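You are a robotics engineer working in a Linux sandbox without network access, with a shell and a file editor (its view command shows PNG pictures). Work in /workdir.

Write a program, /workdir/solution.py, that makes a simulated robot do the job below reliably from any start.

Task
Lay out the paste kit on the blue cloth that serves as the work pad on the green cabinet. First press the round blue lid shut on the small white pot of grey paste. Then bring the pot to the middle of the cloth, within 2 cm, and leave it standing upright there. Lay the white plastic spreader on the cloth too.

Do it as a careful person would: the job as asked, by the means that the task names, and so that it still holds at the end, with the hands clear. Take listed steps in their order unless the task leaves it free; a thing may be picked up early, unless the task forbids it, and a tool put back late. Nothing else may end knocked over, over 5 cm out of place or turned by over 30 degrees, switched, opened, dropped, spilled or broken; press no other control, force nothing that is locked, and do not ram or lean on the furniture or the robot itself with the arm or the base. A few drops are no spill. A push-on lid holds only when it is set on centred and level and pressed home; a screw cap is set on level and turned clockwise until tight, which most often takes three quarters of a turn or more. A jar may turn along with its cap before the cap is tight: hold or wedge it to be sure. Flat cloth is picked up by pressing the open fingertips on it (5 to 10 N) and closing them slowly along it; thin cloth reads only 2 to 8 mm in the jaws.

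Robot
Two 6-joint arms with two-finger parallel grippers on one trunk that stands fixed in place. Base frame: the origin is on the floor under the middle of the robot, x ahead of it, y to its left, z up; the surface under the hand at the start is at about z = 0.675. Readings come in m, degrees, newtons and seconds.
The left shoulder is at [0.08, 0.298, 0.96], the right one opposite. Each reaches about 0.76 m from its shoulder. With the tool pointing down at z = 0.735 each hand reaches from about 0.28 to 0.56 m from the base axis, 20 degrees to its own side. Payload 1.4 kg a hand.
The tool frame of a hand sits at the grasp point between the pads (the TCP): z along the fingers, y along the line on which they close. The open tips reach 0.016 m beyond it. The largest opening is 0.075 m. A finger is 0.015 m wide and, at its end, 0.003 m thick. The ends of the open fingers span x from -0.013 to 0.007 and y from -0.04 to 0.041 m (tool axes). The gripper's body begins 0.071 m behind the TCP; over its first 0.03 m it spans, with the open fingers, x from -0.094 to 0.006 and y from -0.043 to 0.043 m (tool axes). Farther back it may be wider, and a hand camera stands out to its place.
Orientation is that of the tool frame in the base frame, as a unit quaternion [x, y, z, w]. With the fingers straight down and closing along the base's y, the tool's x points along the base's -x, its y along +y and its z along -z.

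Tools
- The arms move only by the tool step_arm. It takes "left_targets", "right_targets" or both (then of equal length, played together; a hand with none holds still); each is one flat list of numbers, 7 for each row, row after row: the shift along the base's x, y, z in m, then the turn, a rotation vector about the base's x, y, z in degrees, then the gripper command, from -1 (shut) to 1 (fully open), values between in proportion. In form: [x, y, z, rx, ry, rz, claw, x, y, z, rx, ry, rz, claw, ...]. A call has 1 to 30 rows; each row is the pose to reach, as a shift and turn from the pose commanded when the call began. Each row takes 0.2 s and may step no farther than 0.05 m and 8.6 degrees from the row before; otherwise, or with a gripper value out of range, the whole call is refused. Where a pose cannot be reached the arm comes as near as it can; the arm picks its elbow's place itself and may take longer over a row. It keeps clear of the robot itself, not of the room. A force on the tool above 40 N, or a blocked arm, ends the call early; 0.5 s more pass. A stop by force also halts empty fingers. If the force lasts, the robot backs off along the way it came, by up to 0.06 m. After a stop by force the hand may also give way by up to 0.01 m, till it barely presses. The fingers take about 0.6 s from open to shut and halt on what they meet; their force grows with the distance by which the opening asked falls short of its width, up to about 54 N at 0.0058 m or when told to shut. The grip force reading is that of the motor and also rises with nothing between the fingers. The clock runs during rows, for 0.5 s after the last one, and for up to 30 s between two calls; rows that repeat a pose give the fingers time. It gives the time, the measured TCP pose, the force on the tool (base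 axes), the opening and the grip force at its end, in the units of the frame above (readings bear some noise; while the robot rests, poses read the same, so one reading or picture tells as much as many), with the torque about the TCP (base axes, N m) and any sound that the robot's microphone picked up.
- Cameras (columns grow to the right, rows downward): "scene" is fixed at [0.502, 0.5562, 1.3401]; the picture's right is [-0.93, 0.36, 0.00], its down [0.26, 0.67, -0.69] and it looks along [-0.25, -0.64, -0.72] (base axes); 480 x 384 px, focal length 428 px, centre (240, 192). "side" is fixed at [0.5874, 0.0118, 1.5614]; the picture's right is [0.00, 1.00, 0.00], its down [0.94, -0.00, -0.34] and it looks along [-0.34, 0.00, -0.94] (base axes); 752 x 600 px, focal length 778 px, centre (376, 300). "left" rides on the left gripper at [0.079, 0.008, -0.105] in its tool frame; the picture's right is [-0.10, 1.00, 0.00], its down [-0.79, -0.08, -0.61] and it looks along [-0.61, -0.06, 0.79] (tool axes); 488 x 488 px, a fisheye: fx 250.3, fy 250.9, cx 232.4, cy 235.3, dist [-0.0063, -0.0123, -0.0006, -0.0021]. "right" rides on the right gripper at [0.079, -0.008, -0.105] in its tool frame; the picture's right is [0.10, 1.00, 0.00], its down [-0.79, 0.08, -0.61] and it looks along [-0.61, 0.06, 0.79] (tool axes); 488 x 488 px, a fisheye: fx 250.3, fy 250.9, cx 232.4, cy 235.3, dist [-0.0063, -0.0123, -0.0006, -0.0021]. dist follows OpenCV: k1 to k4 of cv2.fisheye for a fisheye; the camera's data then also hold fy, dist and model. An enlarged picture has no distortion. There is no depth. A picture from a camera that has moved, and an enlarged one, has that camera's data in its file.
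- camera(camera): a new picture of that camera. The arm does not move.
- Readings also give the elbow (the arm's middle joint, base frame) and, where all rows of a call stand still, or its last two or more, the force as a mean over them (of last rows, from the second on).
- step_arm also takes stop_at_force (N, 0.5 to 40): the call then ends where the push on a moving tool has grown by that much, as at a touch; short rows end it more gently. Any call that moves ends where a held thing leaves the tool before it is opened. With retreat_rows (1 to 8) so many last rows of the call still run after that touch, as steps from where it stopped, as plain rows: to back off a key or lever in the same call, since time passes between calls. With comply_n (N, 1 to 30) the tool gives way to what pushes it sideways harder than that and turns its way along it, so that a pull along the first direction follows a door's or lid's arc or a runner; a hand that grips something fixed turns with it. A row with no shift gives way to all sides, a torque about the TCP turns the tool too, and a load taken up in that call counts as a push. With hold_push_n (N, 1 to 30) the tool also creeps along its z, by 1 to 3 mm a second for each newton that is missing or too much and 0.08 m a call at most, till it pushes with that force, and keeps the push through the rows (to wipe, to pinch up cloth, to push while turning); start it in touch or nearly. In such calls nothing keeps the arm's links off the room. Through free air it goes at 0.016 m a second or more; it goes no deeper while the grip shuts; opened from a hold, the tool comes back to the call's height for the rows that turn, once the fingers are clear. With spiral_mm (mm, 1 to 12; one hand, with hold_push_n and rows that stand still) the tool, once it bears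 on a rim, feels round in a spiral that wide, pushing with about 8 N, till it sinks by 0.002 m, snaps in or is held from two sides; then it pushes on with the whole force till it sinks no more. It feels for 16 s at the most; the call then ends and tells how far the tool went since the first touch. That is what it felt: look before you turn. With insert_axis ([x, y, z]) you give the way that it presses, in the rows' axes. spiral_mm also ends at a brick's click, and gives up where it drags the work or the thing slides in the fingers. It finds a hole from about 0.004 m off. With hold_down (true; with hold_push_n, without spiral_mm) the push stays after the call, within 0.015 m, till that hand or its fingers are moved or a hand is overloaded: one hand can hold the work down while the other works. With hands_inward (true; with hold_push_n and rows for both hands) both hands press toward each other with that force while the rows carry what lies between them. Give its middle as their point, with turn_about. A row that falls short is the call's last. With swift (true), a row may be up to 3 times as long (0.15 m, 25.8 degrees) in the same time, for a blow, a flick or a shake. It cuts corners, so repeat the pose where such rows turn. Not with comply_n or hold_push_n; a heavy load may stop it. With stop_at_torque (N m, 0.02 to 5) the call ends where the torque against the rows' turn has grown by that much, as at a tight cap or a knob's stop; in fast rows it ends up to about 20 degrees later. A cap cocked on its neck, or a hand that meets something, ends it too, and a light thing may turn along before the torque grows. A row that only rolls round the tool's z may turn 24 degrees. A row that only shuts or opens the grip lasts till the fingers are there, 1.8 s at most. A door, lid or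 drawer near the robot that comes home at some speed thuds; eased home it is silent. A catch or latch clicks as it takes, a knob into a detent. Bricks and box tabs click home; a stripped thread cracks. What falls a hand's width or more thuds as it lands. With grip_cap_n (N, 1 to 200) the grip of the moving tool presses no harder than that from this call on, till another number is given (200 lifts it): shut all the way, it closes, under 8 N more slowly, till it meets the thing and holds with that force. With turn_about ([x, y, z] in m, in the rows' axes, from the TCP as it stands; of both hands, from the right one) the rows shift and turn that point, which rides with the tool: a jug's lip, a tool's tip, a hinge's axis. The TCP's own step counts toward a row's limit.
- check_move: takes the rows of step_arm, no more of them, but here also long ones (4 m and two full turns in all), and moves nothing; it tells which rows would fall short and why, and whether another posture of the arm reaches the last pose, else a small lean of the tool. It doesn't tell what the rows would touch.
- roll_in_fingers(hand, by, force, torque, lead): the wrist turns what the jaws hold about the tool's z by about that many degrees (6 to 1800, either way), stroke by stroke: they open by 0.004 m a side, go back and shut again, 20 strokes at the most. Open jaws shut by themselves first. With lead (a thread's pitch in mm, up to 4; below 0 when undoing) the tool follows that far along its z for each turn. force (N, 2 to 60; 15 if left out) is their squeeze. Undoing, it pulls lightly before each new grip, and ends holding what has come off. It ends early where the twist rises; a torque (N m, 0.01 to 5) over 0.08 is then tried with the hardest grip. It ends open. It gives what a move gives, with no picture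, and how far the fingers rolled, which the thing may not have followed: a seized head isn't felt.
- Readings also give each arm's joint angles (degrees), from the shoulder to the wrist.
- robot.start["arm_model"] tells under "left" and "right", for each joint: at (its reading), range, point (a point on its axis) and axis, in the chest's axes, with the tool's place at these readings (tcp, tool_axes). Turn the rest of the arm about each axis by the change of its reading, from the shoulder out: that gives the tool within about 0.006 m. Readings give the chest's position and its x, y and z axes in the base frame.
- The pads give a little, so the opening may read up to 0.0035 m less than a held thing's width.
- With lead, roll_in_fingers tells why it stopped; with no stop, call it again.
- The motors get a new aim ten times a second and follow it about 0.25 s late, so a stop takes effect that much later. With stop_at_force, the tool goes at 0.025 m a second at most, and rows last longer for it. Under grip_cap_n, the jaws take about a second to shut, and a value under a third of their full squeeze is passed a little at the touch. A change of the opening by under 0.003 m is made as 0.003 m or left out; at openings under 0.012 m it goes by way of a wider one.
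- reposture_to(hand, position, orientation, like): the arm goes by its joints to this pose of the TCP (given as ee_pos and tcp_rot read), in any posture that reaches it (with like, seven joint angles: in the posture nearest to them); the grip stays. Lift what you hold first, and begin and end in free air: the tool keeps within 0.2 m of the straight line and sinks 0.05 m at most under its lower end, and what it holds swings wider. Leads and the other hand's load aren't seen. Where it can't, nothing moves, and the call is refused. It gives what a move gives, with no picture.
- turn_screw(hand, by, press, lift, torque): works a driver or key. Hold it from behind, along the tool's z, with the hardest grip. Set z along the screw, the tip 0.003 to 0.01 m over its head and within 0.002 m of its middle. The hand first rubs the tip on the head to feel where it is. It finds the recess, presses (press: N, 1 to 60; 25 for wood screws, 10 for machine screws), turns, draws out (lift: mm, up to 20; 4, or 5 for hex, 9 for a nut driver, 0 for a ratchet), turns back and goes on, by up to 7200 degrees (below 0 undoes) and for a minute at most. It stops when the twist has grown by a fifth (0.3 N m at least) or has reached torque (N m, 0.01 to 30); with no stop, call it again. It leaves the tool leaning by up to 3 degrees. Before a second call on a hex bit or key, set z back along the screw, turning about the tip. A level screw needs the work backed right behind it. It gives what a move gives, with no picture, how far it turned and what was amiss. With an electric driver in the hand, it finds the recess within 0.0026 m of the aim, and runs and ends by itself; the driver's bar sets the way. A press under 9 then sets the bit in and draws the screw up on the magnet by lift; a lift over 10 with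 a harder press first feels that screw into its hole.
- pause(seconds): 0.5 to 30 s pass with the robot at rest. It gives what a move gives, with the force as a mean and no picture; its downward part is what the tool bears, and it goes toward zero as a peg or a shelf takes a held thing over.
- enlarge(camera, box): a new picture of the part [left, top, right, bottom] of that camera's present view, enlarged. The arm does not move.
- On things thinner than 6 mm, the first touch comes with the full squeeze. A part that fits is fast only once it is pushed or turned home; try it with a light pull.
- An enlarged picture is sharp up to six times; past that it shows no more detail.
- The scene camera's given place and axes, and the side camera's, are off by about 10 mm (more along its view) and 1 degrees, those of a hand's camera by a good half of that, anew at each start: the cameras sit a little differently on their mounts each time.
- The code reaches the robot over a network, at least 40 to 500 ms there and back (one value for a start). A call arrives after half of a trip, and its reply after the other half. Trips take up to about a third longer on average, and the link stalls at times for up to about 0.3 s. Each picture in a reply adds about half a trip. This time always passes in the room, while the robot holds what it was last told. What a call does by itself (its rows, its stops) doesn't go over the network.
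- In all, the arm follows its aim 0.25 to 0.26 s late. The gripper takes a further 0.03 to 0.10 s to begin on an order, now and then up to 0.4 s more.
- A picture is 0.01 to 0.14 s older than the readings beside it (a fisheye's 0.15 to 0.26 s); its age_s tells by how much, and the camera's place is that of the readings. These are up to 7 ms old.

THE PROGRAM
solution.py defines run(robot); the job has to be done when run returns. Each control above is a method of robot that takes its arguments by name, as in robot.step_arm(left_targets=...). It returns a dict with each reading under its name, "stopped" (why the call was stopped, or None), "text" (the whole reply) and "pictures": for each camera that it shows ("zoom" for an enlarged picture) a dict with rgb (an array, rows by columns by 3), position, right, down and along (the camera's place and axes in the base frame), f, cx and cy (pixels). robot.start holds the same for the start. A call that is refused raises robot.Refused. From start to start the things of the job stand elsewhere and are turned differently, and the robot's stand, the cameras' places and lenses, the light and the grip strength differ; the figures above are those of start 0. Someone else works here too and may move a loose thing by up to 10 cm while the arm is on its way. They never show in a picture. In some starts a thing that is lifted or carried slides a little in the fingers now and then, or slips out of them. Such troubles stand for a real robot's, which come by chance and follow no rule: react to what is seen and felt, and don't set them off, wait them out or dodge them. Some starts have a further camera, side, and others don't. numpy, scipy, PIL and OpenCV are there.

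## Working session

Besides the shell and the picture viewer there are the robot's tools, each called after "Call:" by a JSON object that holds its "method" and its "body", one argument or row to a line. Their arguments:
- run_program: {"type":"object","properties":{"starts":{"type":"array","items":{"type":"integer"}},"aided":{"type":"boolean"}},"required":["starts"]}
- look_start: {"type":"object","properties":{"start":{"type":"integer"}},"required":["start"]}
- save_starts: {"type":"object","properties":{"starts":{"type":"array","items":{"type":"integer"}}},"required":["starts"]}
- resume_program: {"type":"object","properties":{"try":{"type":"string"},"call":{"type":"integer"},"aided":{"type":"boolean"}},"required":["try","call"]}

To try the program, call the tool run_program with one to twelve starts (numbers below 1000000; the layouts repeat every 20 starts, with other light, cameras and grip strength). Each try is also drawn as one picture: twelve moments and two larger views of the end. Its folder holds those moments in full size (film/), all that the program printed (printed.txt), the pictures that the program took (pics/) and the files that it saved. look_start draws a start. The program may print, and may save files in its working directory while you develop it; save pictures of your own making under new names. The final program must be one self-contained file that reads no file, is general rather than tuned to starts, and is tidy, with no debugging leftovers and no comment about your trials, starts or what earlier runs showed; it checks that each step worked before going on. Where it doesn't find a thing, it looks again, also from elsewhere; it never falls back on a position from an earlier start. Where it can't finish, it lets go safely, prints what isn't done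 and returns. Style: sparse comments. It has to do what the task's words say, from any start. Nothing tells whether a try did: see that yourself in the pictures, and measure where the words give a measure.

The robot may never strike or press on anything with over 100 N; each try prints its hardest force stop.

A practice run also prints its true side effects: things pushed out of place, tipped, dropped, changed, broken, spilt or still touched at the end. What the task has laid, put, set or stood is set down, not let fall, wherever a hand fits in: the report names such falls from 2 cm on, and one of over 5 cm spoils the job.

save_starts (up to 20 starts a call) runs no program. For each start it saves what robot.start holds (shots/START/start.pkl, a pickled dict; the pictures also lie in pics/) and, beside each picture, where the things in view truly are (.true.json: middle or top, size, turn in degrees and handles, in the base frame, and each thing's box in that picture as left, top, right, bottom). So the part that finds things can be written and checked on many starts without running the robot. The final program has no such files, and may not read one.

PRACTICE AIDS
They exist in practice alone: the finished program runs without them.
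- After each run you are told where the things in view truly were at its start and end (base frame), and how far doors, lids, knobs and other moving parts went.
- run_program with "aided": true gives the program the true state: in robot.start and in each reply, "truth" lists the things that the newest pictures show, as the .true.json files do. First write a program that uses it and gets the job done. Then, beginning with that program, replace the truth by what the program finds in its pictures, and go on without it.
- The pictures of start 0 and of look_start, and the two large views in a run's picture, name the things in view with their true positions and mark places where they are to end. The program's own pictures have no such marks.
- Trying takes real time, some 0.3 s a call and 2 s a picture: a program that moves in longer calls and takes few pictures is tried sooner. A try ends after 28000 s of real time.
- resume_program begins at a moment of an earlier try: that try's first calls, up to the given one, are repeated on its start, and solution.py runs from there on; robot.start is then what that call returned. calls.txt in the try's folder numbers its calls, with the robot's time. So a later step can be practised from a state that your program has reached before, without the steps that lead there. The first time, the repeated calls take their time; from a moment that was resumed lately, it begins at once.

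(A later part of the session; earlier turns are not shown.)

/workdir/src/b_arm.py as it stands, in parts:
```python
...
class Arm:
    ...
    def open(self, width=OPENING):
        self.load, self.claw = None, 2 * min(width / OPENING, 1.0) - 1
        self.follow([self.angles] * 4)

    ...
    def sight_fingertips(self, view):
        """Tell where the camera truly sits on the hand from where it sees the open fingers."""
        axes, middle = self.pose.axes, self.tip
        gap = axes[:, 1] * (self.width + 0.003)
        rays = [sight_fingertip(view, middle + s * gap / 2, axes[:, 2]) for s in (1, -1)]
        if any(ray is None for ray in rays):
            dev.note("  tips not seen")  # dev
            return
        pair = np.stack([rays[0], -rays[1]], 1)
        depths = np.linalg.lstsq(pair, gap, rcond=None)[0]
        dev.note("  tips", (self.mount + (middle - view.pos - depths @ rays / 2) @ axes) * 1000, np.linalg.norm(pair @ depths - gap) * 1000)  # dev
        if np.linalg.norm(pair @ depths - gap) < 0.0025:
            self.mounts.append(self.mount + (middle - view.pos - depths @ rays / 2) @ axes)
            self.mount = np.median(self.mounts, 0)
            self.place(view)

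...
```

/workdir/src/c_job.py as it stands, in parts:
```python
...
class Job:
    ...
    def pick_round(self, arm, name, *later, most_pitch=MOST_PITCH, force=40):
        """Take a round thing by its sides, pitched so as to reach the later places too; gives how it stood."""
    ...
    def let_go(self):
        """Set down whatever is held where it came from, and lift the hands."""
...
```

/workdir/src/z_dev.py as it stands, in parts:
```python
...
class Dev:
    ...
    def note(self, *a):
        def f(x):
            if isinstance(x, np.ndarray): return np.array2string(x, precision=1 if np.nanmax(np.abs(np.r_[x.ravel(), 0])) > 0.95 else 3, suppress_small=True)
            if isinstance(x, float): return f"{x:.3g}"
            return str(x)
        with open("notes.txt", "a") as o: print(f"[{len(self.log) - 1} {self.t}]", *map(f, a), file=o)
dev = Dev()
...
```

```bash
cd /workdir && cat src/c_job.py
```

```text
# ---------------------------------------------------------------- the job

HOVER, CARRY = 0.05, 0.028
HOOK_TILT, HOOK_GAP = 16, 0.006
HOOKED, SEATED = 0.0145, 0.014
HANDLE_WIDTH, HANDLE_OFFSET, HANDLE_OPENING = 0.010, 0.012, 0.036
FROM_NEAR, FROM_AFAR = (8, 4, 3), (35, 20, 10, 5, 3, 3)
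POT_WALL = (POT_BELOW_LID, (FOOT, FLANK))
EDGES = {"lid": [(LID, (FOOT, BACK_RIM, FLANK))],
         "pot": [(POT, (FOOT, FLANK))],
         "shut pot": [(LID_HOME, (FOOT, BACK_RIM, FLANK)), POT_WALL]}


def find(view, name):
    return find_spreader(view) if name == "spreader" else find_round(view, name)


def best_of(fits):
    return max(fits, key=lambda fit: fit[1])


def swings_around(view, thing, yaw):
    """Turns of the hand about a round thing, those first that grip it squarely and have room for the fingers."""
    def drawback(swing):
        spots = grid([0, OPENING / 2 + 0.002, 0], (0.009, 0.005), 0.002).reshape(-1, 3)
        spots = np.vstack([spots, -spots]) @ turn(UP, yaw + swing).T
        blocked = 1 - is_ground(view.at(thing.base + spots)).mean()
        return round(4 * blocked) + int(16 * abs(thing.axis @ level_vector(yaw + swing + 90)))

    return sorted((0, 25, -25, 50, -50, 75, -75), key=drawback)


class Job:
    def __init__(self, robot):
        self.robot = robot
        self.arms = [Arm(robot, "left"), Arm(robot, "right")]
        self.fixed = [name for name in ("side", "scene") if name in robot.start["pictures"]]
        self.fixed = dev.cameras(self.fixed)  # dev
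        dev.note("cameras", list(robot.start["pictures"]))  # dev
        dev.choose(self)  # dev
        self.places, self.cloth = {}, None
        self.grasp, self.taken_from = None, None

    # ---- looking

    def park(self, but=None):
        for arm in self.arms:
            if arm is not but:
                arm.park()

    def views(self, first=None):
        """Pictures of the worktop: from the hand at work, the fixed cameras, then hands that move about."""
        if first:
            yield first.look(close=False)
            if first.load:
                self.carry_back(first)
        self.park()
        for name in self.fixed:
            yield View(self.robot.camera(camera=name)["pictures"][name])
        for arm in self.arms:
            yield arm.look(close=False)
        for arm in self.arms:
            if not arm.load:
                for inward, distance in ((35, 0.28), (15, 0.38), (45, 0.38)):
                    arm.stand_off(inward, distance)
                    yield arm.look(close=False)
                arm.park()

    def search(self, name, arm=None):
        for view in self.views(arm):
            found = find(view, name)
            if found is not None:
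                dev.note("search", name, getattr(found, "middle", found), dev.true(name))  # dev
                self.park(but=arm)
                return found
        raise Trouble(f"the {name} is nowhere to be seen")

    def survey(self, name):
        """Place the cloth and a round thing together, from the pictures that show both."""
        sightings = []
        for count, view in enumerate(self.views(), 1):
            cloth = find_cloth(view)
            view.table += CLOTH_THICK * (name == "shut pot")
            place = find_round(view, name)
            if cloth and place is not None:
                sightings.append((cloth, place, cloth.weight * (1.0 if count <= len(self.fixed) else 0.2)))
                dev.note("survey", count, name, (cloth.middle - place) * 1000, cloth.weight, "true", (dev.true("cloth") - dev.true(name)) * 1000)  # dev
            if count >= len(self.fixed) and sum(weight for _, _, weight in sightings) > 0.15:
                break
        if not sightings:
            raise Trouble(f"no picture shows both the cloth and the {name}")
        cloths, places, weights = zip(*sightings)
        self.cloth = cloths[np.argmax(weights)]._replace(middle=np.average([c.middle for c in cloths], 0, weights))
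        left_at = self.places.get(name)
        self.places[name] = np.average(places, 0, weights)
        if left_at is not None:
            self.anchor(name, left_at)
        return self.places[name]

    def anchor(self, name, place):
        """Take the cameras' error out of the cloth's place, once a hand has measured the thing seen with it."""
        error = flat(place - self.places[name])
        if span(error) < 0.045:
            self.cloth = self.cloth._replace(middle=self.cloth.middle + error)
            self.places[name] = self.places[name] + error
        dev.note("anchor", name, error * 1000, "cloth off", (self.cloth.middle - dev.true("cloth")) * 1000)  # dev

    def measure(self, arm, view, name, near, axis=UP):
        """The exact pose of a round thing that stands near a point, or None."""
        lean = 1e-3 if name == "pot" else 0.03 if arm.levelled else 0.1
        foot = find_round(view, name, arm.on_table(near), 0.07)
        foot = near if foot is None else foot
        fits = [fit_round(view, guess, EDGES[name], lean) for guess in (Round(foot, UP), Round(near, axis))]
        if name != "pot" and best_of(fits)[1] < 0.75:
            fits += [fit_round(view, guess, EDGES[name], 0.3, FROM_AFAR) for guess in askew(view, name, foot)]
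        thing, share = best_of(fits)
        dev.note("  measure", name, (thing.base - dev.true(name)) * 1000, np.degrees(thing.axis[:2]), np.array([f[1] for f in fits]), "from near", (near - thing.base) * 1000)  # dev
        if share < 0.5 or not -0.02 < thing.base[2] - arm.table < 0.035:
            return None
        if name == "lid" or not arm.levelled:
            thing = arm.level_by(thing)
            arm.place(view)
        return thing

    def measure_grasp(self, arm, view):
        """See how the lid, or the shut pot, now sits in the fingers."""
        expected = in_world(arm.pose, self.grasp)
        fits = [fit_round(view, expected, EDGES[arm.load], 0.1, reaches) for reaches in (FROM_NEAR, FROM_AFAR)]
        thing, share = best_of(fits)
        dev.note("  grasp", (thing.base - expected.base) * 1000, np.degrees(thing.axis - expected.axis), np.array([f[1] for f in fits]))  # dev
        if share < 0.5:
            raise Trouble(f"the {arm.load} does not sit in the fingers as it should")
        self.grasp = in_tool(arm.pose, thing)
        return thing

    # ---- handling

    def arm_for(self, source, target):
        def effort(arm):
            can = arm.reaches(arm.tip_at(source, arm.pitch_for(source)))
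            return not can, max(arm.distance(source), arm.distance(target))

        arm = min(self.arms, key=effort)
        self.park(but=arm)
        return arm

    def pick_round(self, arm, name, *later, most_pitch=MOST_PITCH, force=40):
        """Take a round thing by its sides, pitched so as to reach the later places too; gives how it stood."""
        thing, swing, shape = Round(arm.on_table(self.places[name]), UP), None, SHAPES[name][-1]
        grip_height = shape.top - 0.0075

        def grip_point():
            ahead = level_vector(arm.bearing(thing.base) + (swing or 0))
            low_side = shape.radius * abs(thing.axis @ np.cross(UP, ahead))
            return thing.base + thing.axis * grip_height - UP * low_side - ahead * 0.003

        for count in range(10):
            pitch, yaw = arm.pitch_for(thing.base, *later, most=most_pitch), arm.bearing(thing.base)
            if swing is None:
                height = HOVER if arm.mounts else HOVER + 0.012 * (count % 4)
                arm.rise(HOVER + grip_height)
                arm.move(arm.tip_at(arm.toward(grip_point() + UP * height, pitch), pitch))
            else:
                if swing:
                    arm.move(arm.tip_at(flat(grip_point()) + UP * arm.tip[2], pitch, yaw + swing))
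                free = arm.settle(arm.tip_at(grip_point(), pitch, yaw + swing))
            view = arm.look()
            thing = self.measure(arm, view, name, *thing)
            if thing is None:
                arm.rise(HOVER + grip_height)
                thing, swing = Round(arm.on_table(self.search(name, arm)), UP), None
                continue
            miss = grip_point() - arm.tip
            dev.note("pick", name, pitch, swing, miss * 1000, "true", (dev.true(name) - arm.tip) * 1000)  # dev
            if swing is None:
                if span(miss) < 0.02 and arm.mounts:
                    swings = swings_around(view, thing, yaw)
                    swing = next((s for s in swings if arm.reaches(arm.tip_at(thing.base, pitch, yaw + s))), 0)
            elif span(miss) > 0.01:
                swing = None
            elif span(miss) < 0.0035 and (-0.002 if free else -0.006) < miss[2] < 0.002:
                self.anchor(name, thing.base)
                del self.places[name]
                base, axis = in_tool(arm.pose, thing)
                self.grasp, self.taken_from = Round(base * [1, 0, 1], axis), arm.pose
                arm.grip(name, 2 * shape.radius - 0.001, force)
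                arm.move(shifted(arm.pose, UP * CARRY), 0.01)
                return thing
        raise Trouble(f"the hand did not get to the {name}")

    def held_pitch(self):
        return angle(self.grasp.axis, -UP)

    def holding_at(self, arm, base, tilt=0.0):
        """The pose that puts the held round thing here, level or with its near edge tilted down."""
        axes = tool_axes(arm.bearing(base), self.held_pitch())
        axes = turn(np.cross(arm.outward(base), UP), tilt) @ upright(axes @ self.grasp.axis) @ axes
        return Pose(base - axes @ self.grasp.base, axes)

    def put_down(self, arm, goal, opening):
        arm.settle(shifted(goal, UP * 0.012), 0.002, 0.01)
        arm.lower(goal)
        arm.open(opening)
        arm.move(shifted(arm.pose, UP * HOVER), 0.008)

    def set_aside(self, arm, nearer):
        """Set the held round thing down on the bare worktop, about this much nearer to the robot."""
        base, axis = in_world(arm.pose, self.grasp)
        shift = find_room(arm.look(close=False), base - arm.outward(base) * nearer) - base
        goal = shifted(arm.pose, shift + UP * LID.radius * span(axis))
        arm.move(shifted(arm.pose, flat(shift)), 0.015)
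        self.put_down(arm, goal, OPENING)

    def carry_back(self, arm):
        over = shifted(self.taken_from, UP * CARRY)
        arm.rise(over.at[2] - arm.table - 0.015)
        arm.move(over, 0.015)

    def let_go(self):
        """Set down whatever is held where it came from, and lift the hands."""
        for arm in self.arms:
            if arm.parked:
                continue
            if arm.load:
                with self.trying():
                    self.carry_back(arm)
                    arm.lower(self.taken_from)
            with self.trying():
                arm.open(max(arm.width + 0.02, HANDLE_OPENING))
                arm.rise(0.08)
                arm.open()

    @contextlib.contextmanager
    def trying(self):
        try:
            yield
        except (Trouble, self.robot.Refused) as trouble:
            print(f"Trouble: {trouble}")
            dev.note("TROUBLE", trouble)  # dev

    def attempt(self, step):
        for _ in range(7):
            with self.trying():
                step()
                return True
            self.let_go()
        return False

    # ---- first step: the lid

    def shut_pot(self):
        lid = self.survey("lid")
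        if "pot" not in self.places:
            self.places["pot"] = self.search("pot")
        arm = self.arm_for(lid, self.places["pot"])
        lid = self.pick_round(arm, "lid", self.places["pot"], self.cloth.middle)
        if angle(lid.axis, UP) > 6:
            self.set_aside(arm, 0.04)
            raise Trouble("the lid lay askew")
        if lid.base[2] > arm.table + 0.008 and self.pot_hangs_on(arm):
            return
        for deeper in (0.0, 0.0015, -0.0015, 0.003):
            if self.hook_lid_on(arm, self.hover_over_pot(arm), deeper):
                self.press_lid(arm)
            arm.rise(0.038)
            if self.pot_hangs_on(arm):
                return
        raise Trouble("the lid did not go home")

    def hook_pose(self, arm, pot, height, ahead, tilt=HOOK_TILT):
        """The held lid's near edge at this height on the pot, and this much beyond the centred place."""
        outward = arm.outward(pot)
        edge = pot + outward * (ahead - LID.radius) + UP * height
        return self.holding_at(arm, edge + turn(np.cross(outward, UP), tilt) @ outward * LID.radius, tilt)

    def hover_over_pot(self, arm):
        """Bring the lid, tilted, just over the pot's rim; gives the pot's foot."""
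        pot, sure = arm.on_table(self.places["pot"]), False
        for _ in range(8):
            if sure:
                arm.settle(self.hook_pose(arm, pot, 0.026, -HOOK_GAP))
            else:
                arm.rise(CARRY + 0.006)
                arm.move(self.hook_pose(arm, pot, 0.031, 0.005), 0.015)
            view = arm.look()
            self.measure_grasp(arm, view)
            thing = self.measure(arm, view, "pot", pot)
            if thing is None:
                self.places["pot"] = self.search("pot", arm)
                pot, sure = arm.on_table(self.places["pot"]), False
                continue
            self.places["pot"] = pot = thing.base
            if not arm.reaches(self.hook_pose(arm, pot, SEATED, 0.005, 0)):
                self.let_go()
                self.pick_round(arm, "pot", most_pitch=MOST_PITCH + HOOK_TILT - 2, force=20)
                self.set_aside(arm, 0.09)
                raise Trouble("the pot had to be brought within reach")
            miss = self.hook_pose(arm, pot, 0.026, -HOOK_GAP).at - arm.pose.at
            dev.note("hover", miss * 1000, dev.gap())  # dev
            if np.linalg.norm(miss) < 0.004:
                return pot
            sure = span(miss) < 0.025
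        raise Trouble("the lid did not get over the pot")

    def hook_lid_on(self, arm, pot, deeper):
        """Catch the pot's rim in the lid's low edge, so that the pot centres itself, and level the lid."""
        arm.snapped = False
        arm.settle(self.hook_pose(arm, pot, HOOKED - deeper, -HOOK_GAP), 0.002, 0.002)
        dev.note("hook down", dev.gap())  # dev
        arm.move(self.hook_pose(arm, pot, HOOKED - deeper, 0.004), 0.002)
        dev.note("hook swept", (arm.pose.at - self.hook_pose(arm, pot, HOOKED, 0.004).at) * 1000, dev.gap())  # dev
        # A hand that leans at the wrist rises or sinks, unread, as its pitch changes.
        height = SEATED - 0.0045 - deeper - 0.057 * arm.lean[0, 2]
        arm.move(self.hook_pose(arm, pot, height, 0.010, 0), 0.004)
        dev.note("hook level", height * 1000, (arm.pose.at - self.hook_pose(arm, pot, SEATED, 0.01, 0).at) * 1000, dev.gap())  # dev
        arm.press(self.grasp.base, 3)
        view = arm.look()
        lid = self.measure_grasp(arm, view)
        thing, share = fit_round(view, Round(flat(lid.base) + UP * pot[2], UP), [POT_WALL], 1e-3)
        gap = lid.base - thing.base
        dev.note("seated?", gap * 1000, share, np.degrees(lid.axis[:2]), dev.gap(), arm.snapped)  # dev
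        if share < 0.5:
            return False
        self.places["pot"] = thing.base
        return gap[2] < SEATED + 0.0025 and span(gap) < 0.004

    def press_lid(self, arm):
        """Press ever harder till the lid snaps; an arm that gives out first draws the pot nearer."""
        for _ in range(2):
            for force in range(9, 31, 3):
                pressed = arm.press(self.grasp.base, force)
                dev.note("press", force, arm.snapped, arm.force, dev.gap())  # dev
                if arm.snapped or (pressed and force == 30):
                    return
                if not pressed:
                    break
            arm.move(shifted(arm.pose, -arm.outward(arm.tip) * 0.04), 0.005)
            self.places["pot"] = arm.on_table(in_world(arm.pose, self.grasp).base)

    def pot_hangs_on(self, arm):
        """The lid is home if the pot has come up with it."""
        view = arm.look()
        lid = self.measure_grasp(arm, view)
        pot = Round(lid.base - lid.axis * LID_HOME.bottom, lid.axis)
        fitted, share = fit_round(view, pot, [POT_WALL], 1e-3, (6, 3, 3))
        dev.note("follows?", (fitted.base - pot.base) * 1000, share, dev.gap())  # dev
        if share < 0.5 or np.linalg.norm(fitted.base - pot.base) > 0.004 or pot.base[2] < arm.table + 0.008:
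            return False
        arm.load, self.grasp = "shut pot", in_tool(arm.pose, pot)
        self.taken_from = self.holding_at(arm, arm.on_table(pot.base))
        return True

    # ---- second step: the pot

    def centre_pot(self):
        for arm in self.arms:
            if arm.load:
                self.stand_pot(arm)
        for tolerance in (0.010, 0.012, 0.015, 0.015):
            pot = self.survey("shut pot")
            if span(self.cloth.middle - pot) < tolerance:
                return
            arm = self.arm_for(pot, self.cloth.middle)
            self.pick_round(arm, "shut pot", self.cloth.middle)
            self.stand_pot(arm)
        raise Trouble("the pot did not get to the middle of the cloth")

    def stand_pot(self, arm):
        """Set the pot down on the cloth's middle, or as near to it as this arm gets."""
        goal = arm.toward(arm.on_table(self.cloth.middle) + UP * CLOTH_THICK, self.held_pitch())
        arm.move(self.holding_at(arm, goal + UP * (CARRY - CLOTH_THICK)), 0.015)
        with self.trying():
            self.measure_grasp(arm, arm.look())
        self.put_down(arm, self.holding_at(arm, goal - arm.outward(goal) * 0.003), OPENING)
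        pot = self.measure(arm, arm.look(), "shut pot", goal)
        if pot is None or angle(pot.axis, UP) > 10:
            raise Trouble("the pot is not seen to stand")
        self.places["shut pot"] = pot.base

    # ---- third step: the spreader

    def lay_spreader(self):
        stick = self.search("spreader")
        if stick.on_cloth:
            return
        arm = self.arm_for(stick.middle, stick.middle)
        spot = self.spot_for_spreader(arm, stick.middle)
        self.pick_spreader(arm, stick.middle, arm.pitch_for(spot))
        pitch = angle(arm.pose.axes[:, 2], -UP)
        spot = arm.toward(arm.on_table(spot) + UP * CLOTH_THICK, pitch)
        arm.move(arm.tip_at(spot + UP * (CARRY - CLOTH_THICK), pitch), 0.015)
        self.put_down(arm, arm.tip_at(spot, pitch), HANDLE_OPENING - 0.01)
        arm.open()
        if not self.search("spreader", arm).on_cloth:
            raise Trouble("the spreader does not lie wholly on the cloth")

    def spot_for_spreader(self, arm, source):
        """A place on the cloth that is clear of its edges and of the pot, and easy to reach."""
        def merit(spot):
            body = spot + np.linspace(-1, 1, 9)[:, None] * arm.outward(spot) * (SPREADER_LENGTH / 2 + HANDLE_OFFSET)
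            from_edges = CLOTH_SIDE / 2 - np.abs((body - self.cloth.middle) @ self.cloth.axes.T).max()
            from_pot = np.linalg.norm(flat(body - self.places["shut pot"]), axis=1).min() - LID.radius - 0.015
            return min(from_edges, from_pot, 0.04) - max(arm.distance(spot) - 0.57, 0) - 0.05 * span(spot - source)

        return max(grid(self.cloth.middle, CLOTH_SIDE / 2, 0.01).reshape(-1, 3), key=merit)

    def handle_grasp(self, arm, stick, pitch):
        """The hand at the spreader's handle, closing across it, or as nearly so as it can."""
        point = stick.middle - stick.along * HANDLE_OFFSET
        bearing = arm.bearing(point)
        swing = (heading(stick.along) - bearing + 90) % 180 - 90
        for skew, lean in itertools.product((0, 15, 30), (pitch, MOST_PITCH, 0)):
            pose = arm.tip_at(point, lean, bearing + swing - skew * np.sign(swing))
            if arm.reaches(pose):
                return pose
        raise Trouble("the spreader is out of reach")

    def pick_spreader(self, arm, place, pitch):
        goal = None
        for _ in range(8):
            if goal is None:
                point = arm.on_table(place) + UP * (HOVER + 0.02)
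                arm.move(arm.tip_at(arm.toward(point, MOST_PITCH), arm.pitch_for(point)))
                stick = find_spreader(arm.look(close=False), place, 0.13)
            else:
                arm.move(shifted(goal, UP * 0.035))
                stick = find_spreader(arm.look(), place)
            if stick is None:
                place, goal = self.search("spreader", arm).middle, None
                continue
            place, close, goal = stick.middle, goal is not None, self.handle_grasp(arm, stick, pitch)
            dev.note("spreader", (stick.middle - dev.true("spreader")) * 1000, heading(stick.along), dev.truth.get("plastic paste spreader", {}).get("yaw"), (goal.at - arm.pose.at) * 1000, np.degrees(rotvec(goal.axes @ arm.pose.axes.T)))  # dev
            if close and span(goal.at - arm.pose.at) < 0.01 and angle(goal.axes[:, 1], arm.pose.axes[:, 1]) < 8:
                arm.open(HANDLE_OPENING)
                arm.settle(shifted(goal, UP * 0.012), 0.002)
                arm.lower(goal)
                self.taken_from = arm.pose
                arm.grip("spreader", HANDLE_WIDTH, 25)
                arm.move(shifted(arm.pose, UP * CARRY), 0.01)
                return
        raise Trouble("the hand did not get to the spreader")


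def run(robot):
    job = Job(robot)
    steps = [(job.shut_pot, "press the lid shut"), (job.centre_pot, "stand the pot on the middle of the cloth"),
             (job.lay_spreader, "lay the spreader on the cloth"), (job.centre_pot, "check the pot's place")]
    while steps and job.attempt(steps[0][0]):
        steps.pop(0)
    with job.trying():
        job.park()
    print("Not done: " + "; ".join(what for _, what in steps) if steps else "Done.")
```

```bash
cd /workdir && cat src/z_dev.py build.py brief.py
```

```text
import pickle
PLANS = {}
FAR = {4: (0.66, 0.02), 6: (0.70, 0.10), 13: (0.725, 0.30), 10: (0.68, 0.09)}
class Dev:
    NAMES = {"lid": "paste pot lid", "pot": "thermal paste pot", "shut pot": "thermal paste pot", "spreader": "plastic paste spreader", "cloth": "microfibre cloth"}
    def __init__(self): self.truth = {}; self.log = []; self.t = 0
    def take(self, r):
        for t in (r.get("truth") or []): self.truth[t["name"]] = t
        self.t = r.get("time_s", self.t)
    def true(self, name):
        t = self.truth.get(self.NAMES[name])
        if t is None: return np.full(3, np.nan)
        return np.array(t["centre"]) - UP * (t["size"][2] / 2 if "size" in t else 0)
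    def cameras(self, names): return names
    plan = None
    def choose(self, job):
        import os
        self.job = job
        self.note("cwd", os.getcwd())
        self.plan = list(PLANS.get(int(os.getcwd().split('start')[-1]), []))
        self.note("PLAN", self.plan)
    def inject(self, k):
        import inspect
        if not self.plan: return k
        what, where, nth, share = self.plan
        callers = [f.function for f in inspect.stack()]
        key = [x for x in k if x.endswith('_targets')][0]
        arm = self.job.arms[key.startswith('right')]
        if arm.load != what or where not in callers: return k
        self.plan[2] -= 1
        if nth > 0: return k
        self.plan = None
        rows = np.array(k[key]).reshape(-1, 7)
        i = min(int(len(rows) * share), len(rows) - 1)
        rows = np.vstack([rows, np.tile(rows[-1], (8, 1))])[:30]
        rows[i:i + 3, 6] = min(1, 2 * (arm.width + 0.012) / OPENING - 1)
        self.note("INJECT", what, where, i, len(rows))
        return {**k, key: [float(v) for v in rows.ravel()]}
    def gap(self):
        l, p = self.truth.get("paste pot lid"), self.truth.get("thermal paste pot")
        if not l or not p: return ""
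        return f"| true lid-pot {np.round((self.true('lid') - self.true('pot')) * 1000).astype(int)} tilt {l['tilt']} {p['tilt']} pot {p['centre']}"
    def note(self, *a):
        def f(x):
            if isinstance(x, np.ndarray): return np.array2string(x, precision=1 if np.nanmax(np.abs(np.r_[x.ravel(), 0])) > 0.95 else 3, suppress_small=True)
            if isinstance(x, float): return f"{x:.3g}"
            return str(x)
        with open("notes.txt", "a") as o: print(f"[{len(self.log) - 1} {self.t}]", *map(f, a), file=o)
dev = Dev()
class Proxy:
    def __init__(self, robot):
        self.robot, self.start, self.Refused = robot, robot.start, robot.Refused
        dev.take(robot.start); dev.log.append(("start", {}, robot.start))
    def __getattr__(self, name):
        def call(**k):
            if name == 'step_arm': k = dev.inject(k)
            r = getattr(self.robot, name)(**k); dev.take(r); dev.log.append((name, k, r))
            h = [l for l in r["text"].splitlines() if "heard" in l]
            if h or r["stopped"]: dev.note("   !!", h, r["stopped"])
            return r
        return call
real_run = run
def run(robot):
    try: real_run(Proxy(robot))
    finally: pickle.dump(dev.log, open("log.pkl", "wb"))

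first_shut = Job.shut_pot
def shut_pot(self):
    import os
    far = FAR.pop(int(os.getcwd().split('start')[-1]), None)
    if far:
        self.survey("lid"); self.places["pot"] = self.search("pot"); arm = self.arms[0]
        goal = np.array([*far, TABLE])
        self.pick_round(arm, "pot", goal, most_pitch=47, force=20)
        self.put_down(arm, self.holding_at(arm, arm.on_table(goal)), OPENING)
        dev.note("MOVED FAR", dev.true("pot"), arm.distance(dev.true("pot")))
        self.park()
        arm.levelled = False
    first_shut(self)
Job.shut_pot = shut_pot
import sys
dev = len(sys.argv) > 1
s = ''.join(open(f'/workdir/src/{n}.py').read() for n in ['a_vision','b_arm','c_job'] + ['z_dev']*dev)
if not dev: s = ''.join(l for l in s.splitlines(True) if not l.rstrip().endswith('# dev'))
compile(s,'solution.py','exec')
open('/workdir/solution.py','w').write(s)
print(len(s.splitlines()),'lines')
import sys,re,glob
for d in sorted(glob.glob(f'runs/{sys.argv[1]}*'),key=lambda d:(d.split('_')[0],int(d.split('start')[1]))):
    L=open(d+'/notes.txt').read().splitlines()
    c=lambda k:sum(k in l for l in L)
    pr=[l.split(']')[1].split()[1] for l in L if '] press ' in l and 'True' in l]
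    print(d[5:],'t',L[-1].split(']')[0][1:],'picks',c('] pick '),'settles',c('settle'),'unw',c('unwound'),'hover',c('] hover'),'hooks',c('seated?'),'snap',pr,'grips',c('  grip '),'search',c('] search'),'spr',c('] spreader'),'surv',c('] survey'),'notips',c('tips not'),'TROUBLE',[l.split('TROUBLE')[1][:50] for l in L if 'TROUBLE' in l],[l.split('!!')[1][:90] for l in L if '!!' in l and 'snap' not in l])
```

```bash
cd /workdir && cp -r src src_v3 && for d in runs/01[1236]*; do echo -n "$d: "; grep "  tips \[" $d/notes.txt | sed 's/.*tips //' | python3 -c "
import sys,re,numpy as np
M=[]
for l in sys.stdin:
    v=[float(x) for x in re.findall(r'-?\d+\.?\d*(?:e-?\d+)?',l)]
    if v[3]<2.5: M.append(v[:3])
M=np.array(M)
print(len(M), np.round(np.median(M,0),1), 'max dev',np.round(np.abs(M-np.median(M,0)).max(0),1), 'norm',round(np.linalg.norm(M,axis=1).max(),1))
"; done
```

```text
runs/011_start10: 6 [-1.   5.2  3. ] max dev [4.4 3.4 7.4] norm 11.8
runs/011_start11: 8 [ 1.3 -5.6  6. ] max dev [6.8 4.  4.1] norm 11.7
runs/011_start12: 2 [ 8.4 -3.8 -1.6] max dev [0.2 0.1 0.6] norm 9.8
runs/011_start14: 2 [-4.2  0.4  7. ] max dev [0.2 0.  0.2] norm 8.5
runs/011_start15: 3 [ 0.1 -1.1 -4.7] max dev [0.2 0.2 0.3] norm 5.0
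runs/011_start16: 3 [ 7.4  2.7 -2.2] max dev [0.3 0.3 1.2] norm 8.6
runs/011_start17: 6 [1.8 1.8 0.6] max dev [1.4 1.7 3.9] norm 5.5
runs/011_start18: 3 [ 1.6 -3.8  7.7] max dev [0.3 0.2 0.6] norm 8.7
runs/011_start3: 3 [-0.3 -8.  -5.9] max dev [0.2 0.2 0.9] norm 10.5
runs/011_start4: 5 [ 4.6 -2.8 -2.3] max dev [8.6 4.6 0.6] norm 15.3
runs/011_start8: 2 [-4.4  4.8 -4.9] max dev [0.1 0.1 0.3] norm 8.3
runs/011_start9: 2 [-4.8 -0.1 -3.9] max dev [0.2 0.1 0.6] norm 6.4
runs/012_start11: 6 [-1.9 -3.8  8. ] max dev [3.6 2.2 2.4] norm 11.7
runs/012_start17: 7 [ 2.7  3.3 -2.1] max dev [2.  3.  6.2] norm 5.6
runs/012_start20: 5 [-7.   5.1  5.9] max dev [10.1 11.4 12.6] norm 10.7
runs/012_start22: 7 [-5.6  1.7  3.6] max dev [6.3 5.2 1.5] norm 8.1
runs/012_start24: 6 [-6.1 -1.1  1.5] max dev [2.  1.2 3.8] norm 7.2
runs/012_start26: 4 [-0.8 -0.8 -1.4] max dev [4.4 2.  9.5] norm 11.8
runs/012_start28: 3 [-9.1 -2.9  0. ] max dev [0.7 0.3 0.1] norm 9.8
runs/012_start29: 4 [-8.4  0.1  2.2] max dev [1.5 1.4 6.6] norm 13.2
runs/012_start33: 6 [ 4.6 -1.8 -6.3] max dev [4.1 3.8 6.5] norm 8.5
runs/012_start34: 3 [-9.5 -1.5  6. ] max dev [0.3 0.  0.2] norm 11.5
runs/012_start36: 3 [-2.7 -1.2  2.5] max dev [0.2 0.3 0.5] norm 4.2
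runs/012_start39: 2 [-3.7 -3.2 -0.9] max dev [0.  0.  0.3] norm 5.0
runs/013_start41: 2 [ 1.1  0.9 -1.8] max dev [0.1 0.  0.7] norm 2.9
runs/013_start43: 3 [-1.9 -0.9 -2.3] max dev [0.7 0.6 1.7] norm 4.4
runs/013_start45: 4 [-4.   6.9  3.6] max dev [0.1 0.1 0.7] norm 8.8
runs/013_start46: 3 [ 1.9 -2.3  7.2] max dev [10.6  4.8  1.1] norm 12.8
runs/013_start47: 4 [-2.4 -0.2 -4.9] max dev [0.1 0.4 1.2] norm 6.5
runs/013_start51: 3 [ 1.6  0.  -5.7] max dev [0.2 0.1 0.7] norm 6.5
runs/013_start53: 4 [-3.4 -3.2  2.8] max dev [0.4 0.9 3. ] norm 6.9
runs/013_start59: 4 [ 1.8 -0.8  6.7] max dev [0.4 0.1 0.5] norm 7.0
runs/013_start62: 3 [-7.5 -0.2  3.7] max dev [0.2 0.2 0.1] norm 8.5
runs/013_start74: 2 [-1.8  2.7 -0.4] max dev [0.2 0.1 0.2] norm 3.3
runs/016_start10: 4 [-0.6  5.6  2.3] max dev [0.2 0.1 0.3] norm 6.2
runs/016_start14: 3 [-4.2  0.4  7.1] max dev [0.2 0.  0.2] norm 8.4
runs/016_start15: 4 [ 0.2 -1.2 -5. ] max dev [0.5 0.1 0.5] norm 5.6
runs/016_start17: 3 [ 2.9  3.5 -3.4] max dev [0.1 0.1 0.9] norm 5.8
runs/016_start19: 4 [-1.8 -0.4  2.2] max dev [0.2 0.1 0.6] norm 3.4
runs/016_start2: 4 [-5.4  0.4  2. ] max dev [0.1 0.2 0.2] norm 5.9
runs/016_start3: 5 [-0.2 -8.1 -6.8] max dev [0.2 0.2 0.2] norm 10.7
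runs/016_start5: 1 [ 0.4 -8.4  2.4] max dev [0. 0. 0.] norm 8.7
runs/016_start8: 7 [-4.4  4.9 -5.1] max dev [10.  10.6 12.8] norm 11.0
runs/016_start9: 5 [-4.5 -0.3 -4.3] max dev [0.4 0.2 0.4] norm 6.3
```

```bash
cd /workdir && python3 - <<'E'
p='src/b_arm.py'
s=open(p).read()
old=s[s.index('        dev.note("  tips", (self.mount'):s.index('            self.mount = np.median(self.mounts, 0)')]
new='''        mount = self.mount + (middle - view.pos - depths @ rays / 2) @ axes
        dev.note("  tips", mount * 1000, np.linalg.norm(pair @ depths - gap) * 1000)  # dev
        if np.linalg.norm(pair @ depths - gap) < 0.0025 and np.linalg.norm(mount) < 0.018:
            self.mounts.append(mount)
'''
s=s.replace(old,new)
open(p,'w').write(s)
p='src/z_dev.py'
s=open(p).read()
s=s.replace('''        self.pick_round(arm, "pot", goal, most_pitch=47, force=20)
''','''        self.pick_round(arm, "lid"); self.let_go()
        self.pick_round(arm, "pot", goal, most_pitch=47, force=20)
''').replace("        arm.levelled = False\n","")
open(p,'w').write(s)
E
python3 build.py dev; sed -n '/def sight_fingertips/,/def level_by/p' src/b_arm.py
```

```text
1203 lines
    def sight_fingertips(self, view):
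        """Tell where the camera truly sits on the hand from where it sees the open fingers."""
        axes, middle = self.pose.axes, self.tip
        gap = axes[:, 1] * (self.width + 0.003)
        rays = [sight_fingertip(view, middle + s * gap / 2, axes[:, 2]) for s in (1, -1)]
        if any(ray is None for ray in rays):
            dev.note("  tips not seen")  # dev
            return
        pair = np.stack([rays[0], -rays[1]], 1)
        depths = np.linalg.lstsq(pair, gap, rcond=None)[0]
        mount = self.mount + (middle - view.pos - depths @ rays / 2) @ axes
        dev.note("  tips", mount * 1000, np.linalg.norm(pair @ depths - gap) * 1000)  # dev
        if np.linalg.norm(pair @ depths - gap) < 0.0025 and np.linalg.norm(mount) < 0.018:
            self.mounts.append(mount)
            self.mount = np.median(self.mounts, 0)
            self.place(view)

    def level_by(self, thing):
```

Call:
{"method": "run_program", "body": {
  "starts": [4,6,13,10],
  "aided": true
}}

```text
start 4: the program ran to its end; ended at 324 s after 219 calls; force stops 0; side effects: none; picture: runs/018_start4/film.png
truly, at the start (base frame, m): thermal paste pot middle [0.611, 0.115, 0.685], turned 58.0 degrees; microfibre cloth middle [0.551, -0.161, 0.678], its own corners [[0.386, 0.008, 0.678], [0.383, -0.315, 0.679], [0.706, -0.323, 0.678], [0.708, 0.0, 0.68]], 100% lying open; plastic paste spreader middle [0.402, 0.115, 0.678], turned -101.0 degrees; paste pot lid middle [0.54, 0.07, 0.68], turned -90.0 degrees; copper heat sink middle [0.735, 0.141, 0.68], turned -90.0 degrees
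truly, at the end (base frame, m): thermal paste pot middle [0.554, -0.156, 0.69], turned 26.0 degrees; microfibre cloth middle [0.55, -0.161, 0.678], its own corners [[0.386, 0.008, 0.678], [0.383, -0.315, 0.679], [0.706, -0.323, 0.678], [0.708, -0.001, 0.68]], 100% lying open; plastic paste spreader middle [0.455, -0.058, 0.683], turned -39.0 degrees; paste pot lid middle [0.554, -0.156, 0.698], turned -114.0 degrees
truly, parts that move: charge button slides from 0 (shut) to 2 (open) mm: -0 at the start, -0 to -0 on the way, -0 at the end; third left small parts cabinet drawer slides from 0 (shut) to 125 (open) mm: 0 at the start, 0 to 0 on the way, 0 at the end; bottom left small parts cabinet drawer slides from 0 (shut) to 125 (open) mm: 0 at the start, 0 to 0 on the way, 0 at the end; second left small parts cabinet drawer slides from 0 (shut) to 125 (open) mm: 0 at the start, 0 to 0 on the way, 0 at the end; top left small parts cabinet drawer slides from 0 (shut) to 125 (open) mm: 0 at the start, 0 to 0 on the way, 0 at the end; bottom second small parts cabinet drawer slides from 0 (shut) to 125 (open) mm: 0 at the start, 0 to 0 on the way, 0 at the end; green cabinet left door turns from 0 (shut) to 100 (open) degrees: 0 at the start, 0 to 0 on the way, 0 at the end; top second small parts cabinet drawer slides from 0 (shut) to 125 (open) mm: 0 at the start, 0 to 0 on the way, 0 at the end
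Trouble: the pot had to be brought within reach
Trouble: the pot is nowhere to be seen
Done.

start 6: the program ran to its end; ended at 366 s after 191 calls; force stops 0; side effects: none; picture: runs/018_start6/film.png
truly, at the start (base frame, m): thermal paste pot middle [0.62, 0.179, 0.685], turned -65.0 degrees; microfibre cloth middle [0.551, -0.111, 0.678], its own corners [[0.386, 0.058, 0.678], [0.383, -0.265, 0.679], [0.706, -0.273, 0.678], [0.708, 0.05, 0.68]], 100% lying open; plastic paste spreader middle [0.418, 0.17, 0.678], turned -101.0 degrees; paste pot lid middle [0.54, 0.12, 0.68], turned -90.0 degrees
truly, at the end (base frame, m): thermal paste pot middle [0.552, -0.111, 0.69], turned -85.0 degrees; microfibre cloth middle [0.55, -0.111, 0.678], its own corners [[0.386, 0.058, 0.678], [0.383, -0.265, 0.679], [0.706, -0.273, 0.678], [0.708, 0.05, 0.68]], 100% lying open; plastic paste spreader middle [0.528, 0.006, 0.683], turned -30.0 degrees; paste pot lid middle [0.552, -0.111, 0.698], turned -111.0 degrees
truly, parts that move: charge button slides from 0 (shut) to 2 (open) mm: -0 at the start, -0 to -0 on the way, -0 at the end; bottom left small parts cabinet drawer slides from 0 (shut) to 125 (open) mm: 0 at the start, 0 to 0 on the way, 0 at the end; third left small parts cabinet drawer slides from 0 (shut) to 125 (open) mm: 0 at the start, 0 to 0 on the way, 0 at the end; second left small parts cabinet drawer slides from 0 (shut) to 125 (open) mm: 0 at the start, 0 to 0 on the way, 0 at the end; top left small parts cabinet drawer slides from 0 (shut) to 125 (open) mm: 0 at the start, 0 to 0 on the way, 0 at the end; bottom second small parts cabinet drawer slides from 0 (shut) to 125 (open) mm: 0 at the start, 0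 to 0 on the way, 0 at the end; third second small parts cabinet drawer slides from 0 (shut) to 125 (open) mm: 0 at the start, 0 to 0 on the way, 0 at the end; second second small parts cabinet drawer slides from 0 (shut) to 125 (open) mm: 0 at the start, 0 to 0 on the way, 0 at the end
Trouble: the pot had to be brought within reach
Done.

start 13: the program ran to its end; ended at 321 s after 179 calls; force stops 0; side effects: none; picture: runs/018_start13/film.png
truly, at the start (base frame, m): thermal paste pot middle [0.624, 0.207, 0.685], turned 126.0 degrees; microfibre cloth middle [0.551, -0.111, 0.678], its own corners [[0.386, 0.058, 0.678], [0.383, -0.265, 0.679], [0.706, -0.273, 0.678], [0.708, 0.05, 0.68]], 100% lying open; plastic paste spreader middle [0.469, 0.191, 0.678], turned -80.0 degrees; paste pot lid middle [0.54, 0.12, 0.68], turned -90.0 degrees; laptop processor middle [0.776, -0.142, 0.761], turned -90.0 degrees; top second small parts cabinet drawer middle [0.815, -0.142, 0.923], slid to 0.0 (shut 0.0, open 0.125)
truly, at the end (base frame, m): thermal paste pot middle [0.55, -0.11, 0.69], turned 97.0 degrees; microfibre cloth middle [0.551, -0.111, 0.678], its own corners [[0.386, 0.058, 0.678], [0.383, -0.265, 0.679], [0.706, -0.273, 0.678], [0.708, 0.05, 0.68]], 100% lying open; plastic paste spreader middle [0.535, 0.003, 0.683], turned -32.0 degrees; paste pot lid middle [0.55, -0.11, 0.698], turned -113.0 degrees
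truly, parts that move: top second small parts cabinet drawer slides from 0 (shut) to 125 (open) mm: 0 at the start, 0 to 0 on the way, 0 at the end; charge button slides from 0 (shut) to 2 (open) mm: -0 at the start, -0 to -0 on the way, -0 at the end; third left small parts cabinet drawer slides from 0 (shut) to 125 (open) mm: 0 at the start, 0 to 0 on the way, 0 at the end; bottom left small parts cabinet drawer slides from 0 (shut) to 125 (open) mm: 0 at the start, 0 to 0 on the way, 0 at the end; second left small parts cabinet drawer slides from 0 (shut) to 125 (open) mm: 0 at the start, 0 to 0 on the way, 0 at the end; top left small parts cabinet drawer slides from 0 (shut) to 125 (open) mm: 0 at the start, 0 to 0 on the way, 0 at the end; bottom second small parts cabinet drawer slides from 0 (shut) to 125 (open) mm: 0 at the start, 0 to 0 on the way, 0 at the end; third second small parts cabinet drawer slides from 0 (shut) to 125 (open) mm: 0 at the start, 0 to 0 on the way, 0 at the end
Trouble: the pot had to be brought within reach
Done.

start 10: the program ran to its end; ended at 248 s after 168 calls; force stops 0; side effects: none; picture: runs/018_start10/film.png
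truly, at the start (base frame, m): thermal paste pot middle [0.576, 0.174, 0.685], turned 85.0 degrees; microfibre cloth middle [0.501, -0.111, 0.678], its own corners [[0.336, 0.058, 0.678], [0.333, -0.265, 0.679], [0.656, -0.273, 0.678], [0.658, 0.05, 0.68]], 100% lying open; plastic paste spreader middle [0.378, 0.108, 0.678], turned -179.0 degrees; paste pot lid middle [0.49, 0.12, 0.68], turned -90.0 degrees
truly, at the end (base frame, m): thermal paste pot middle [0.495, -0.107, 0.69], turned 58.0 degrees; microfibre cloth middle [0.501, -0.111, 0.678], its own corners [[0.338, 0.059, 0.678], [0.333, -0.265, 0.679], [0.656, -0.273, 0.678], [0.657, 0.049, 0.68]], 100% lying open; plastic paste spreader middle [0.537, -0.044, 0.683], turned 144.0 degrees; paste pot lid middle [0.495, -0.107, 0.698], turned -111.0 degrees; top right small parts cabinet drawer middle [0.765, -0.336, 0.923], slid to 0.0 (shut 0.0, open 0.125); second right small parts cabinet drawer middle [0.765, -0.336, 0.85], slid to 0.0 (shut 0.0, open 0.125); top third small parts cabinet drawer middle [0.765, -0.239, 0.923], slid to 0.0 (shut 0.0, open 0.125)
truly, parts that move: top right small parts cabinet drawer slides from 0 (shut) to 125 (open) mm: 0 at the start, 0 to 0 on the way, 0 at the end; second right small parts cabinet drawer slides from 0 (shut) to 125 (open) mm: 0 at the start, 0 to 0 on the way, 0 at the end; top third small parts cabinet drawer slides from 0 (shut) to 125 (open) mm: 0 at the start, 0 to 0 on the way, 0 at the end; charge button slides from 0 (shut) to 2 (open) mm: -0 at the start, -0 to -0 on the way, -0 at the end; third left small parts cabinet drawer slides from 0 (shut) to 125 (open) mm: 0 at the start, 0 to 0 on the way, 0 at the end; bottom left small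 parts cabinet drawer slides from 0 (shut) to 125 (open) mm: 0 at the start, 0 to 0 on the way, 0 at the end; second left small parts cabinet drawer slides from 0 (shut) to 125 (open) mm: 0 at the start, 0 to 0 on the way, 0 at the end; top left small parts cabinet drawer slides from 0 (shut) to 125 (open) mm: 0 at the start, 0 to 0 on the way, 0 at the end
Trouble: the pot had to be brought within reach
Done.
```

```bash
cd /workdir && python3 brief.py 018; grep -v "settle\|  lower" runs/018_start4/notes.txt | cut -c1-200 | sed -n 1,75p
```

```text
018_start4 t 219 323.2 picks 14 settles 30 unw 0 hover 2 hooks 1 snap ['9'] grips 8 search 5 spr 2 surv 9 notips 3 TROUBLE [' the pot had to be brought within reach', ' the pot is nowhere to be seen'] []
018_start6 t 191 364.4 picks 15 settles 38 unw 1 hover 2 hooks 1 snap ['12'] grips 7 search 5 spr 2 surv 12 notips 3 TROUBLE [' the pot had to be brought within reach'] []
018_start10 t 168 247.0 picks 10 settles 34 unw 1 hover 2 hooks 1 snap ['9'] grips 6 search 5 spr 3 surv 10 notips 3 TROUBLE [' the pot had to be brought within reach'] []
018_start13 t 179 319.5 picks 13 settles 28 unw 0 hover 2 hooks 1 snap ['9'] grips 7 search 5 spr 2 surv 12 notips 3 TROUBLE [' the pot had to be brought within reach'] []
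[0 0.0] cameras ['scene', 'right', 'left', 'side']
[0 0.0] cwd /workdir/runs/018_start4
[0 0.0] PLAN []
[3 5.0] survey 1 lid [  14.6 -231.7    4. ] 1 true [  11. -231.    3.]
[5 5.0] search pot [0.616 0.114 0.675] [0.611 0.115 0.675]
[7 10.1]   tips [ 4.2 -2.6 -2.6] 0.296
[7 10.1]   measure lid [-0.273 -0.696  0.655] [1.5 1.2] [1. 1.] from near [ 1.3 -4.3 -0.7]
[7 10.1] pick lid 15 None [ -0.    5.2 -49.4] true [  1.2   3.2 -52.7]
[9 12.9]   measure lid [2.4 2.1 0.7] [-0.533  0.295] [0.913 0.913] from near [-1.  -1.5  0.1]
[9 12.9] pick lid 15 0 [1.3 1.7 0. ] true [ 1.8 -1.8 -3.1]
[9 12.9] anchor lid [1.3 7.2 0. ] cloth off [5.8 1.5 1. ]
[10 15.5]   grip 0.048
[20 27.6]   eased [0.768 0.057 0.835]
[25 34.9]   tips not seen
[25 34.9]   measure pot [1.7 3.8 1. ] [-0.011 -0.024] [1. 1.] from near [ 2.8 -5.3 -0.3]
[25 34.9] pick pot 45 None [ -3.2   4.9 -49.3] true [ -2.    0.3 -62.8]
[29 39.7]   measure pot [ 0.   3.2 -0. ] [-0.021 -0.054] [1. 1.] from near [1.7 0.5 1. ]
[29 39.7] pick pot 45 0 [-1.   0.2 -1.8] true [  1.8  -4.  -14.2]
[29 39.7] anchor pot [-4.5  4.7 -0. ] cloth off [1.4 6.3 1. ]
[30 43.5]   grip 0.0422
[37 54.8]   eased [ 2.8 -0.4  0.9]
[39 58.3] MOVED FAR [0.663 0.018 0.675] 0.666
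[42 64.1] survey 1 lid [  15.5 -231.6    4. ] 1 true [  13. -231.    3.]
[44 64.1] search pot [0.668 0.015 0.675] [0.663 0.018 0.675]
[46 69.2]   tips [ 4.  -2.8 -1.6] 0.688
[46 69.2]   measure lid [ 1.  -0.3 -0.3] [ 0.072 -0.465] [1. 1.] from near [ 1.  -4.7  1. ]
[46 69.2] pick lid 33 None [ -1.8   4.5 -53.9] true [ -0.2   4.  -56. ]
[49 72.9]   measure lid [ 1.2 -0.8 -0.4] [-0.325  0.147] [1. 1.] from near [-0.128 -0.049  0.102]
[49 72.9] pick lid 33 0 [1.  1.2 0.2] true [ 2.6  0.6 -1.8]
[49 72.9] anchor lid [-0.9  4.2 -0. ] cloth off [ 3.7 -1.3  1. ]
[50 75.3]   grip 0.048
[53 79.6]   grasp [ 0.324 -0.117  0.091] [-0.259 -0.055 -0.061] [0.859 0.859]
[53 79.6]   measure pot [3.3 3.7 0.2] [-0.015 -0.019] [0. 1.] from near [ 1.7 -7.2 -0.6]
[62 92.4]   eased [ 2.5 -0.9  0.1]
[67 99.5]   tips not seen
[67 99.5]   measure pot [2.5 4.1 1.2] [-0.01  -0.011] [1. 1.] from near [ 0.8 -0.5 -1.7]
[67 99.5] pick pot 47 None [  0.7   1.2 -48.3] true [  0.9  -4.1 -62. ]
[69 102.4]   measure pot [2.8 3.4 1.1] [-0.005  0.002] [0.833 0.833] from near [-0.307  0.727  0.07 ]
[69 102.4] pick pot 45 0 [ 0.789  0.252 -0.69 ] true [  0.7  -4.4 -14.3]
[69 102.4] anchor pot [-0.475 -0.265  0.   ] cloth off [ 3.2 -1.6  1. ]
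[70 106.2]   grip 0.0422
[80 117.6]   eased [ 4.7 -1.   0.4]
[82 121.5] TROUBLE the pot had to be brought within reach
[87 129.4] survey 1 lid [  14.6 -228.7    4. ] 1 true [  12. -228.    3.]
[89 129.4] search pot [0.629 0.055 0.675] [0.624 0.057 0.675]
[91 134.4]   tips [ 4.2 -2.9 -1.8] 0.749
[91 134.4]   measure lid [ 1.3 -0.1 -1. ] [ 0.404 -0.126] [1. 1.] from near [ 0.7 -4.9  0.5]
[91 134.4] pick lid 33 None [ -0.4   2.8 -52.1] true [  0.5   1.7 -53.7]
[93 137.2]   measure lid [ 3.2  1.6 -0.9] [-0.38   0.276] [1. 1.] from near [-1.4 -1.8 -0. ]
[93 137.2] pick lid 33 0 [ 1.6  2.2 -0.4] true [ 1.2 -0.8 -2. ]
[93 137.2] anchor lid [ 1.1  6.6 -0. ] cloth off [5.7 1.  1. ]
[94 139.6]   grip 0.0477
[97 142.9]   grasp [-2.9  1.1 -1.4] [ 0.413 -0.647  0.17 ] [0.674 0.663]
[97 142.9]   measure pot [2.8 3.5 0.6] [-0.02  -0.033] [0. 1.] from near [ 2.2 -5.5 -1.5]
[97 142.9] hover [-6.9  9.3 -2. ] | true lid-pot [-1 -5 35] tilt 15 0 pot [0.624, 0.057, 0.685]
[102 147.4]   grasp [-0.012 -0.038 -0.016] [0.156 0.114 0.028] [0.783 0.783]
[102 147.4]   measure pot [2.7 2.8 1.1] [-0.02 -0.03] [1. 1.] from near [ 0.118  0.663 -0.522]
[102 147.4] hover [-1.  -0.4 -0.1] | true lid-pot [-7  4 33] tilt 16 0 pot [0.624, 0.057, 0.685]
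[105 151.6] hook down | true lid-pot [-7  4 23] tilt 16 0 pot [0.624, 0.057, 0.685]
[106 153.6] hook swept [0.372 0.01  0.515] | true lid-pot [-1  1 23] tilt 16 0 pot [0.628, 0.056, 0.685]
[107 158.6] hook level 9.56 [ 3.3 -1.8  0.4] | true lid-pot [ 1  0 15] tilt 1 0 pot [0.637, 0.052, 0.685]
[109 159.8]   grasp [ 0.11  -0.04  -0.029] [0.187 0.08  0.001] [0.772 0.772]
[109 159.8] seated? [ 1.3 -0.8 13.4] 1 [-0.279  0.246] | true lid-pot [ 1  0 14] tilt 1 0 pot [0.637, 0.052, 0.685] False
[110 161.6]    !! ['heard: snap'] None
[110 161.6] press 9 True [ 5.8 -2.5  8.6] | true lid-pot [ 0  0 13] tilt 1 0 pot [0.637, 0.052, 0.685]
[113 164.9]   grasp [-0.28   0.144  0.109] [ 0.88  -0.501 -0.037] [0.793 0.793]
[113 164.9] follows? [-0.553  0.297  0.089] 0.958 | true lid-pot [ 0  0 13] tilt 2 2 pot [0.627, 0.057, 0.689]
[116 168.2]   grasp [-0.126  0.066  0.036] [-0.036 -0.151  0.007] [0.815 0.815]
[116 168.2]   measure pot [ 45.2 -18.1 -16.9] [-0.008  0.001] [0.688 0.   ] from near [-46.4  21.1  -5.1]
[119 173.2]   eased [ 1.2  0.5 33.3]
[124 180.2]   tips [ 2.  -1.6  3.8] 1.76
[124 180.2]   measure pot [144.2 -32.1  -0.9] [0. 0.] [0. 0.] from near [0. 0. 0.]
[144 213.0] TROUBLE the pot is nowhere to be seen
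[145 213.0] survey 1 lid [   9.6 -229.7    4. ] 1 true [  11. -227.  -10.]
[148 217.8]   tips [ 4.1 -2.8 -1.6] 0.561
```

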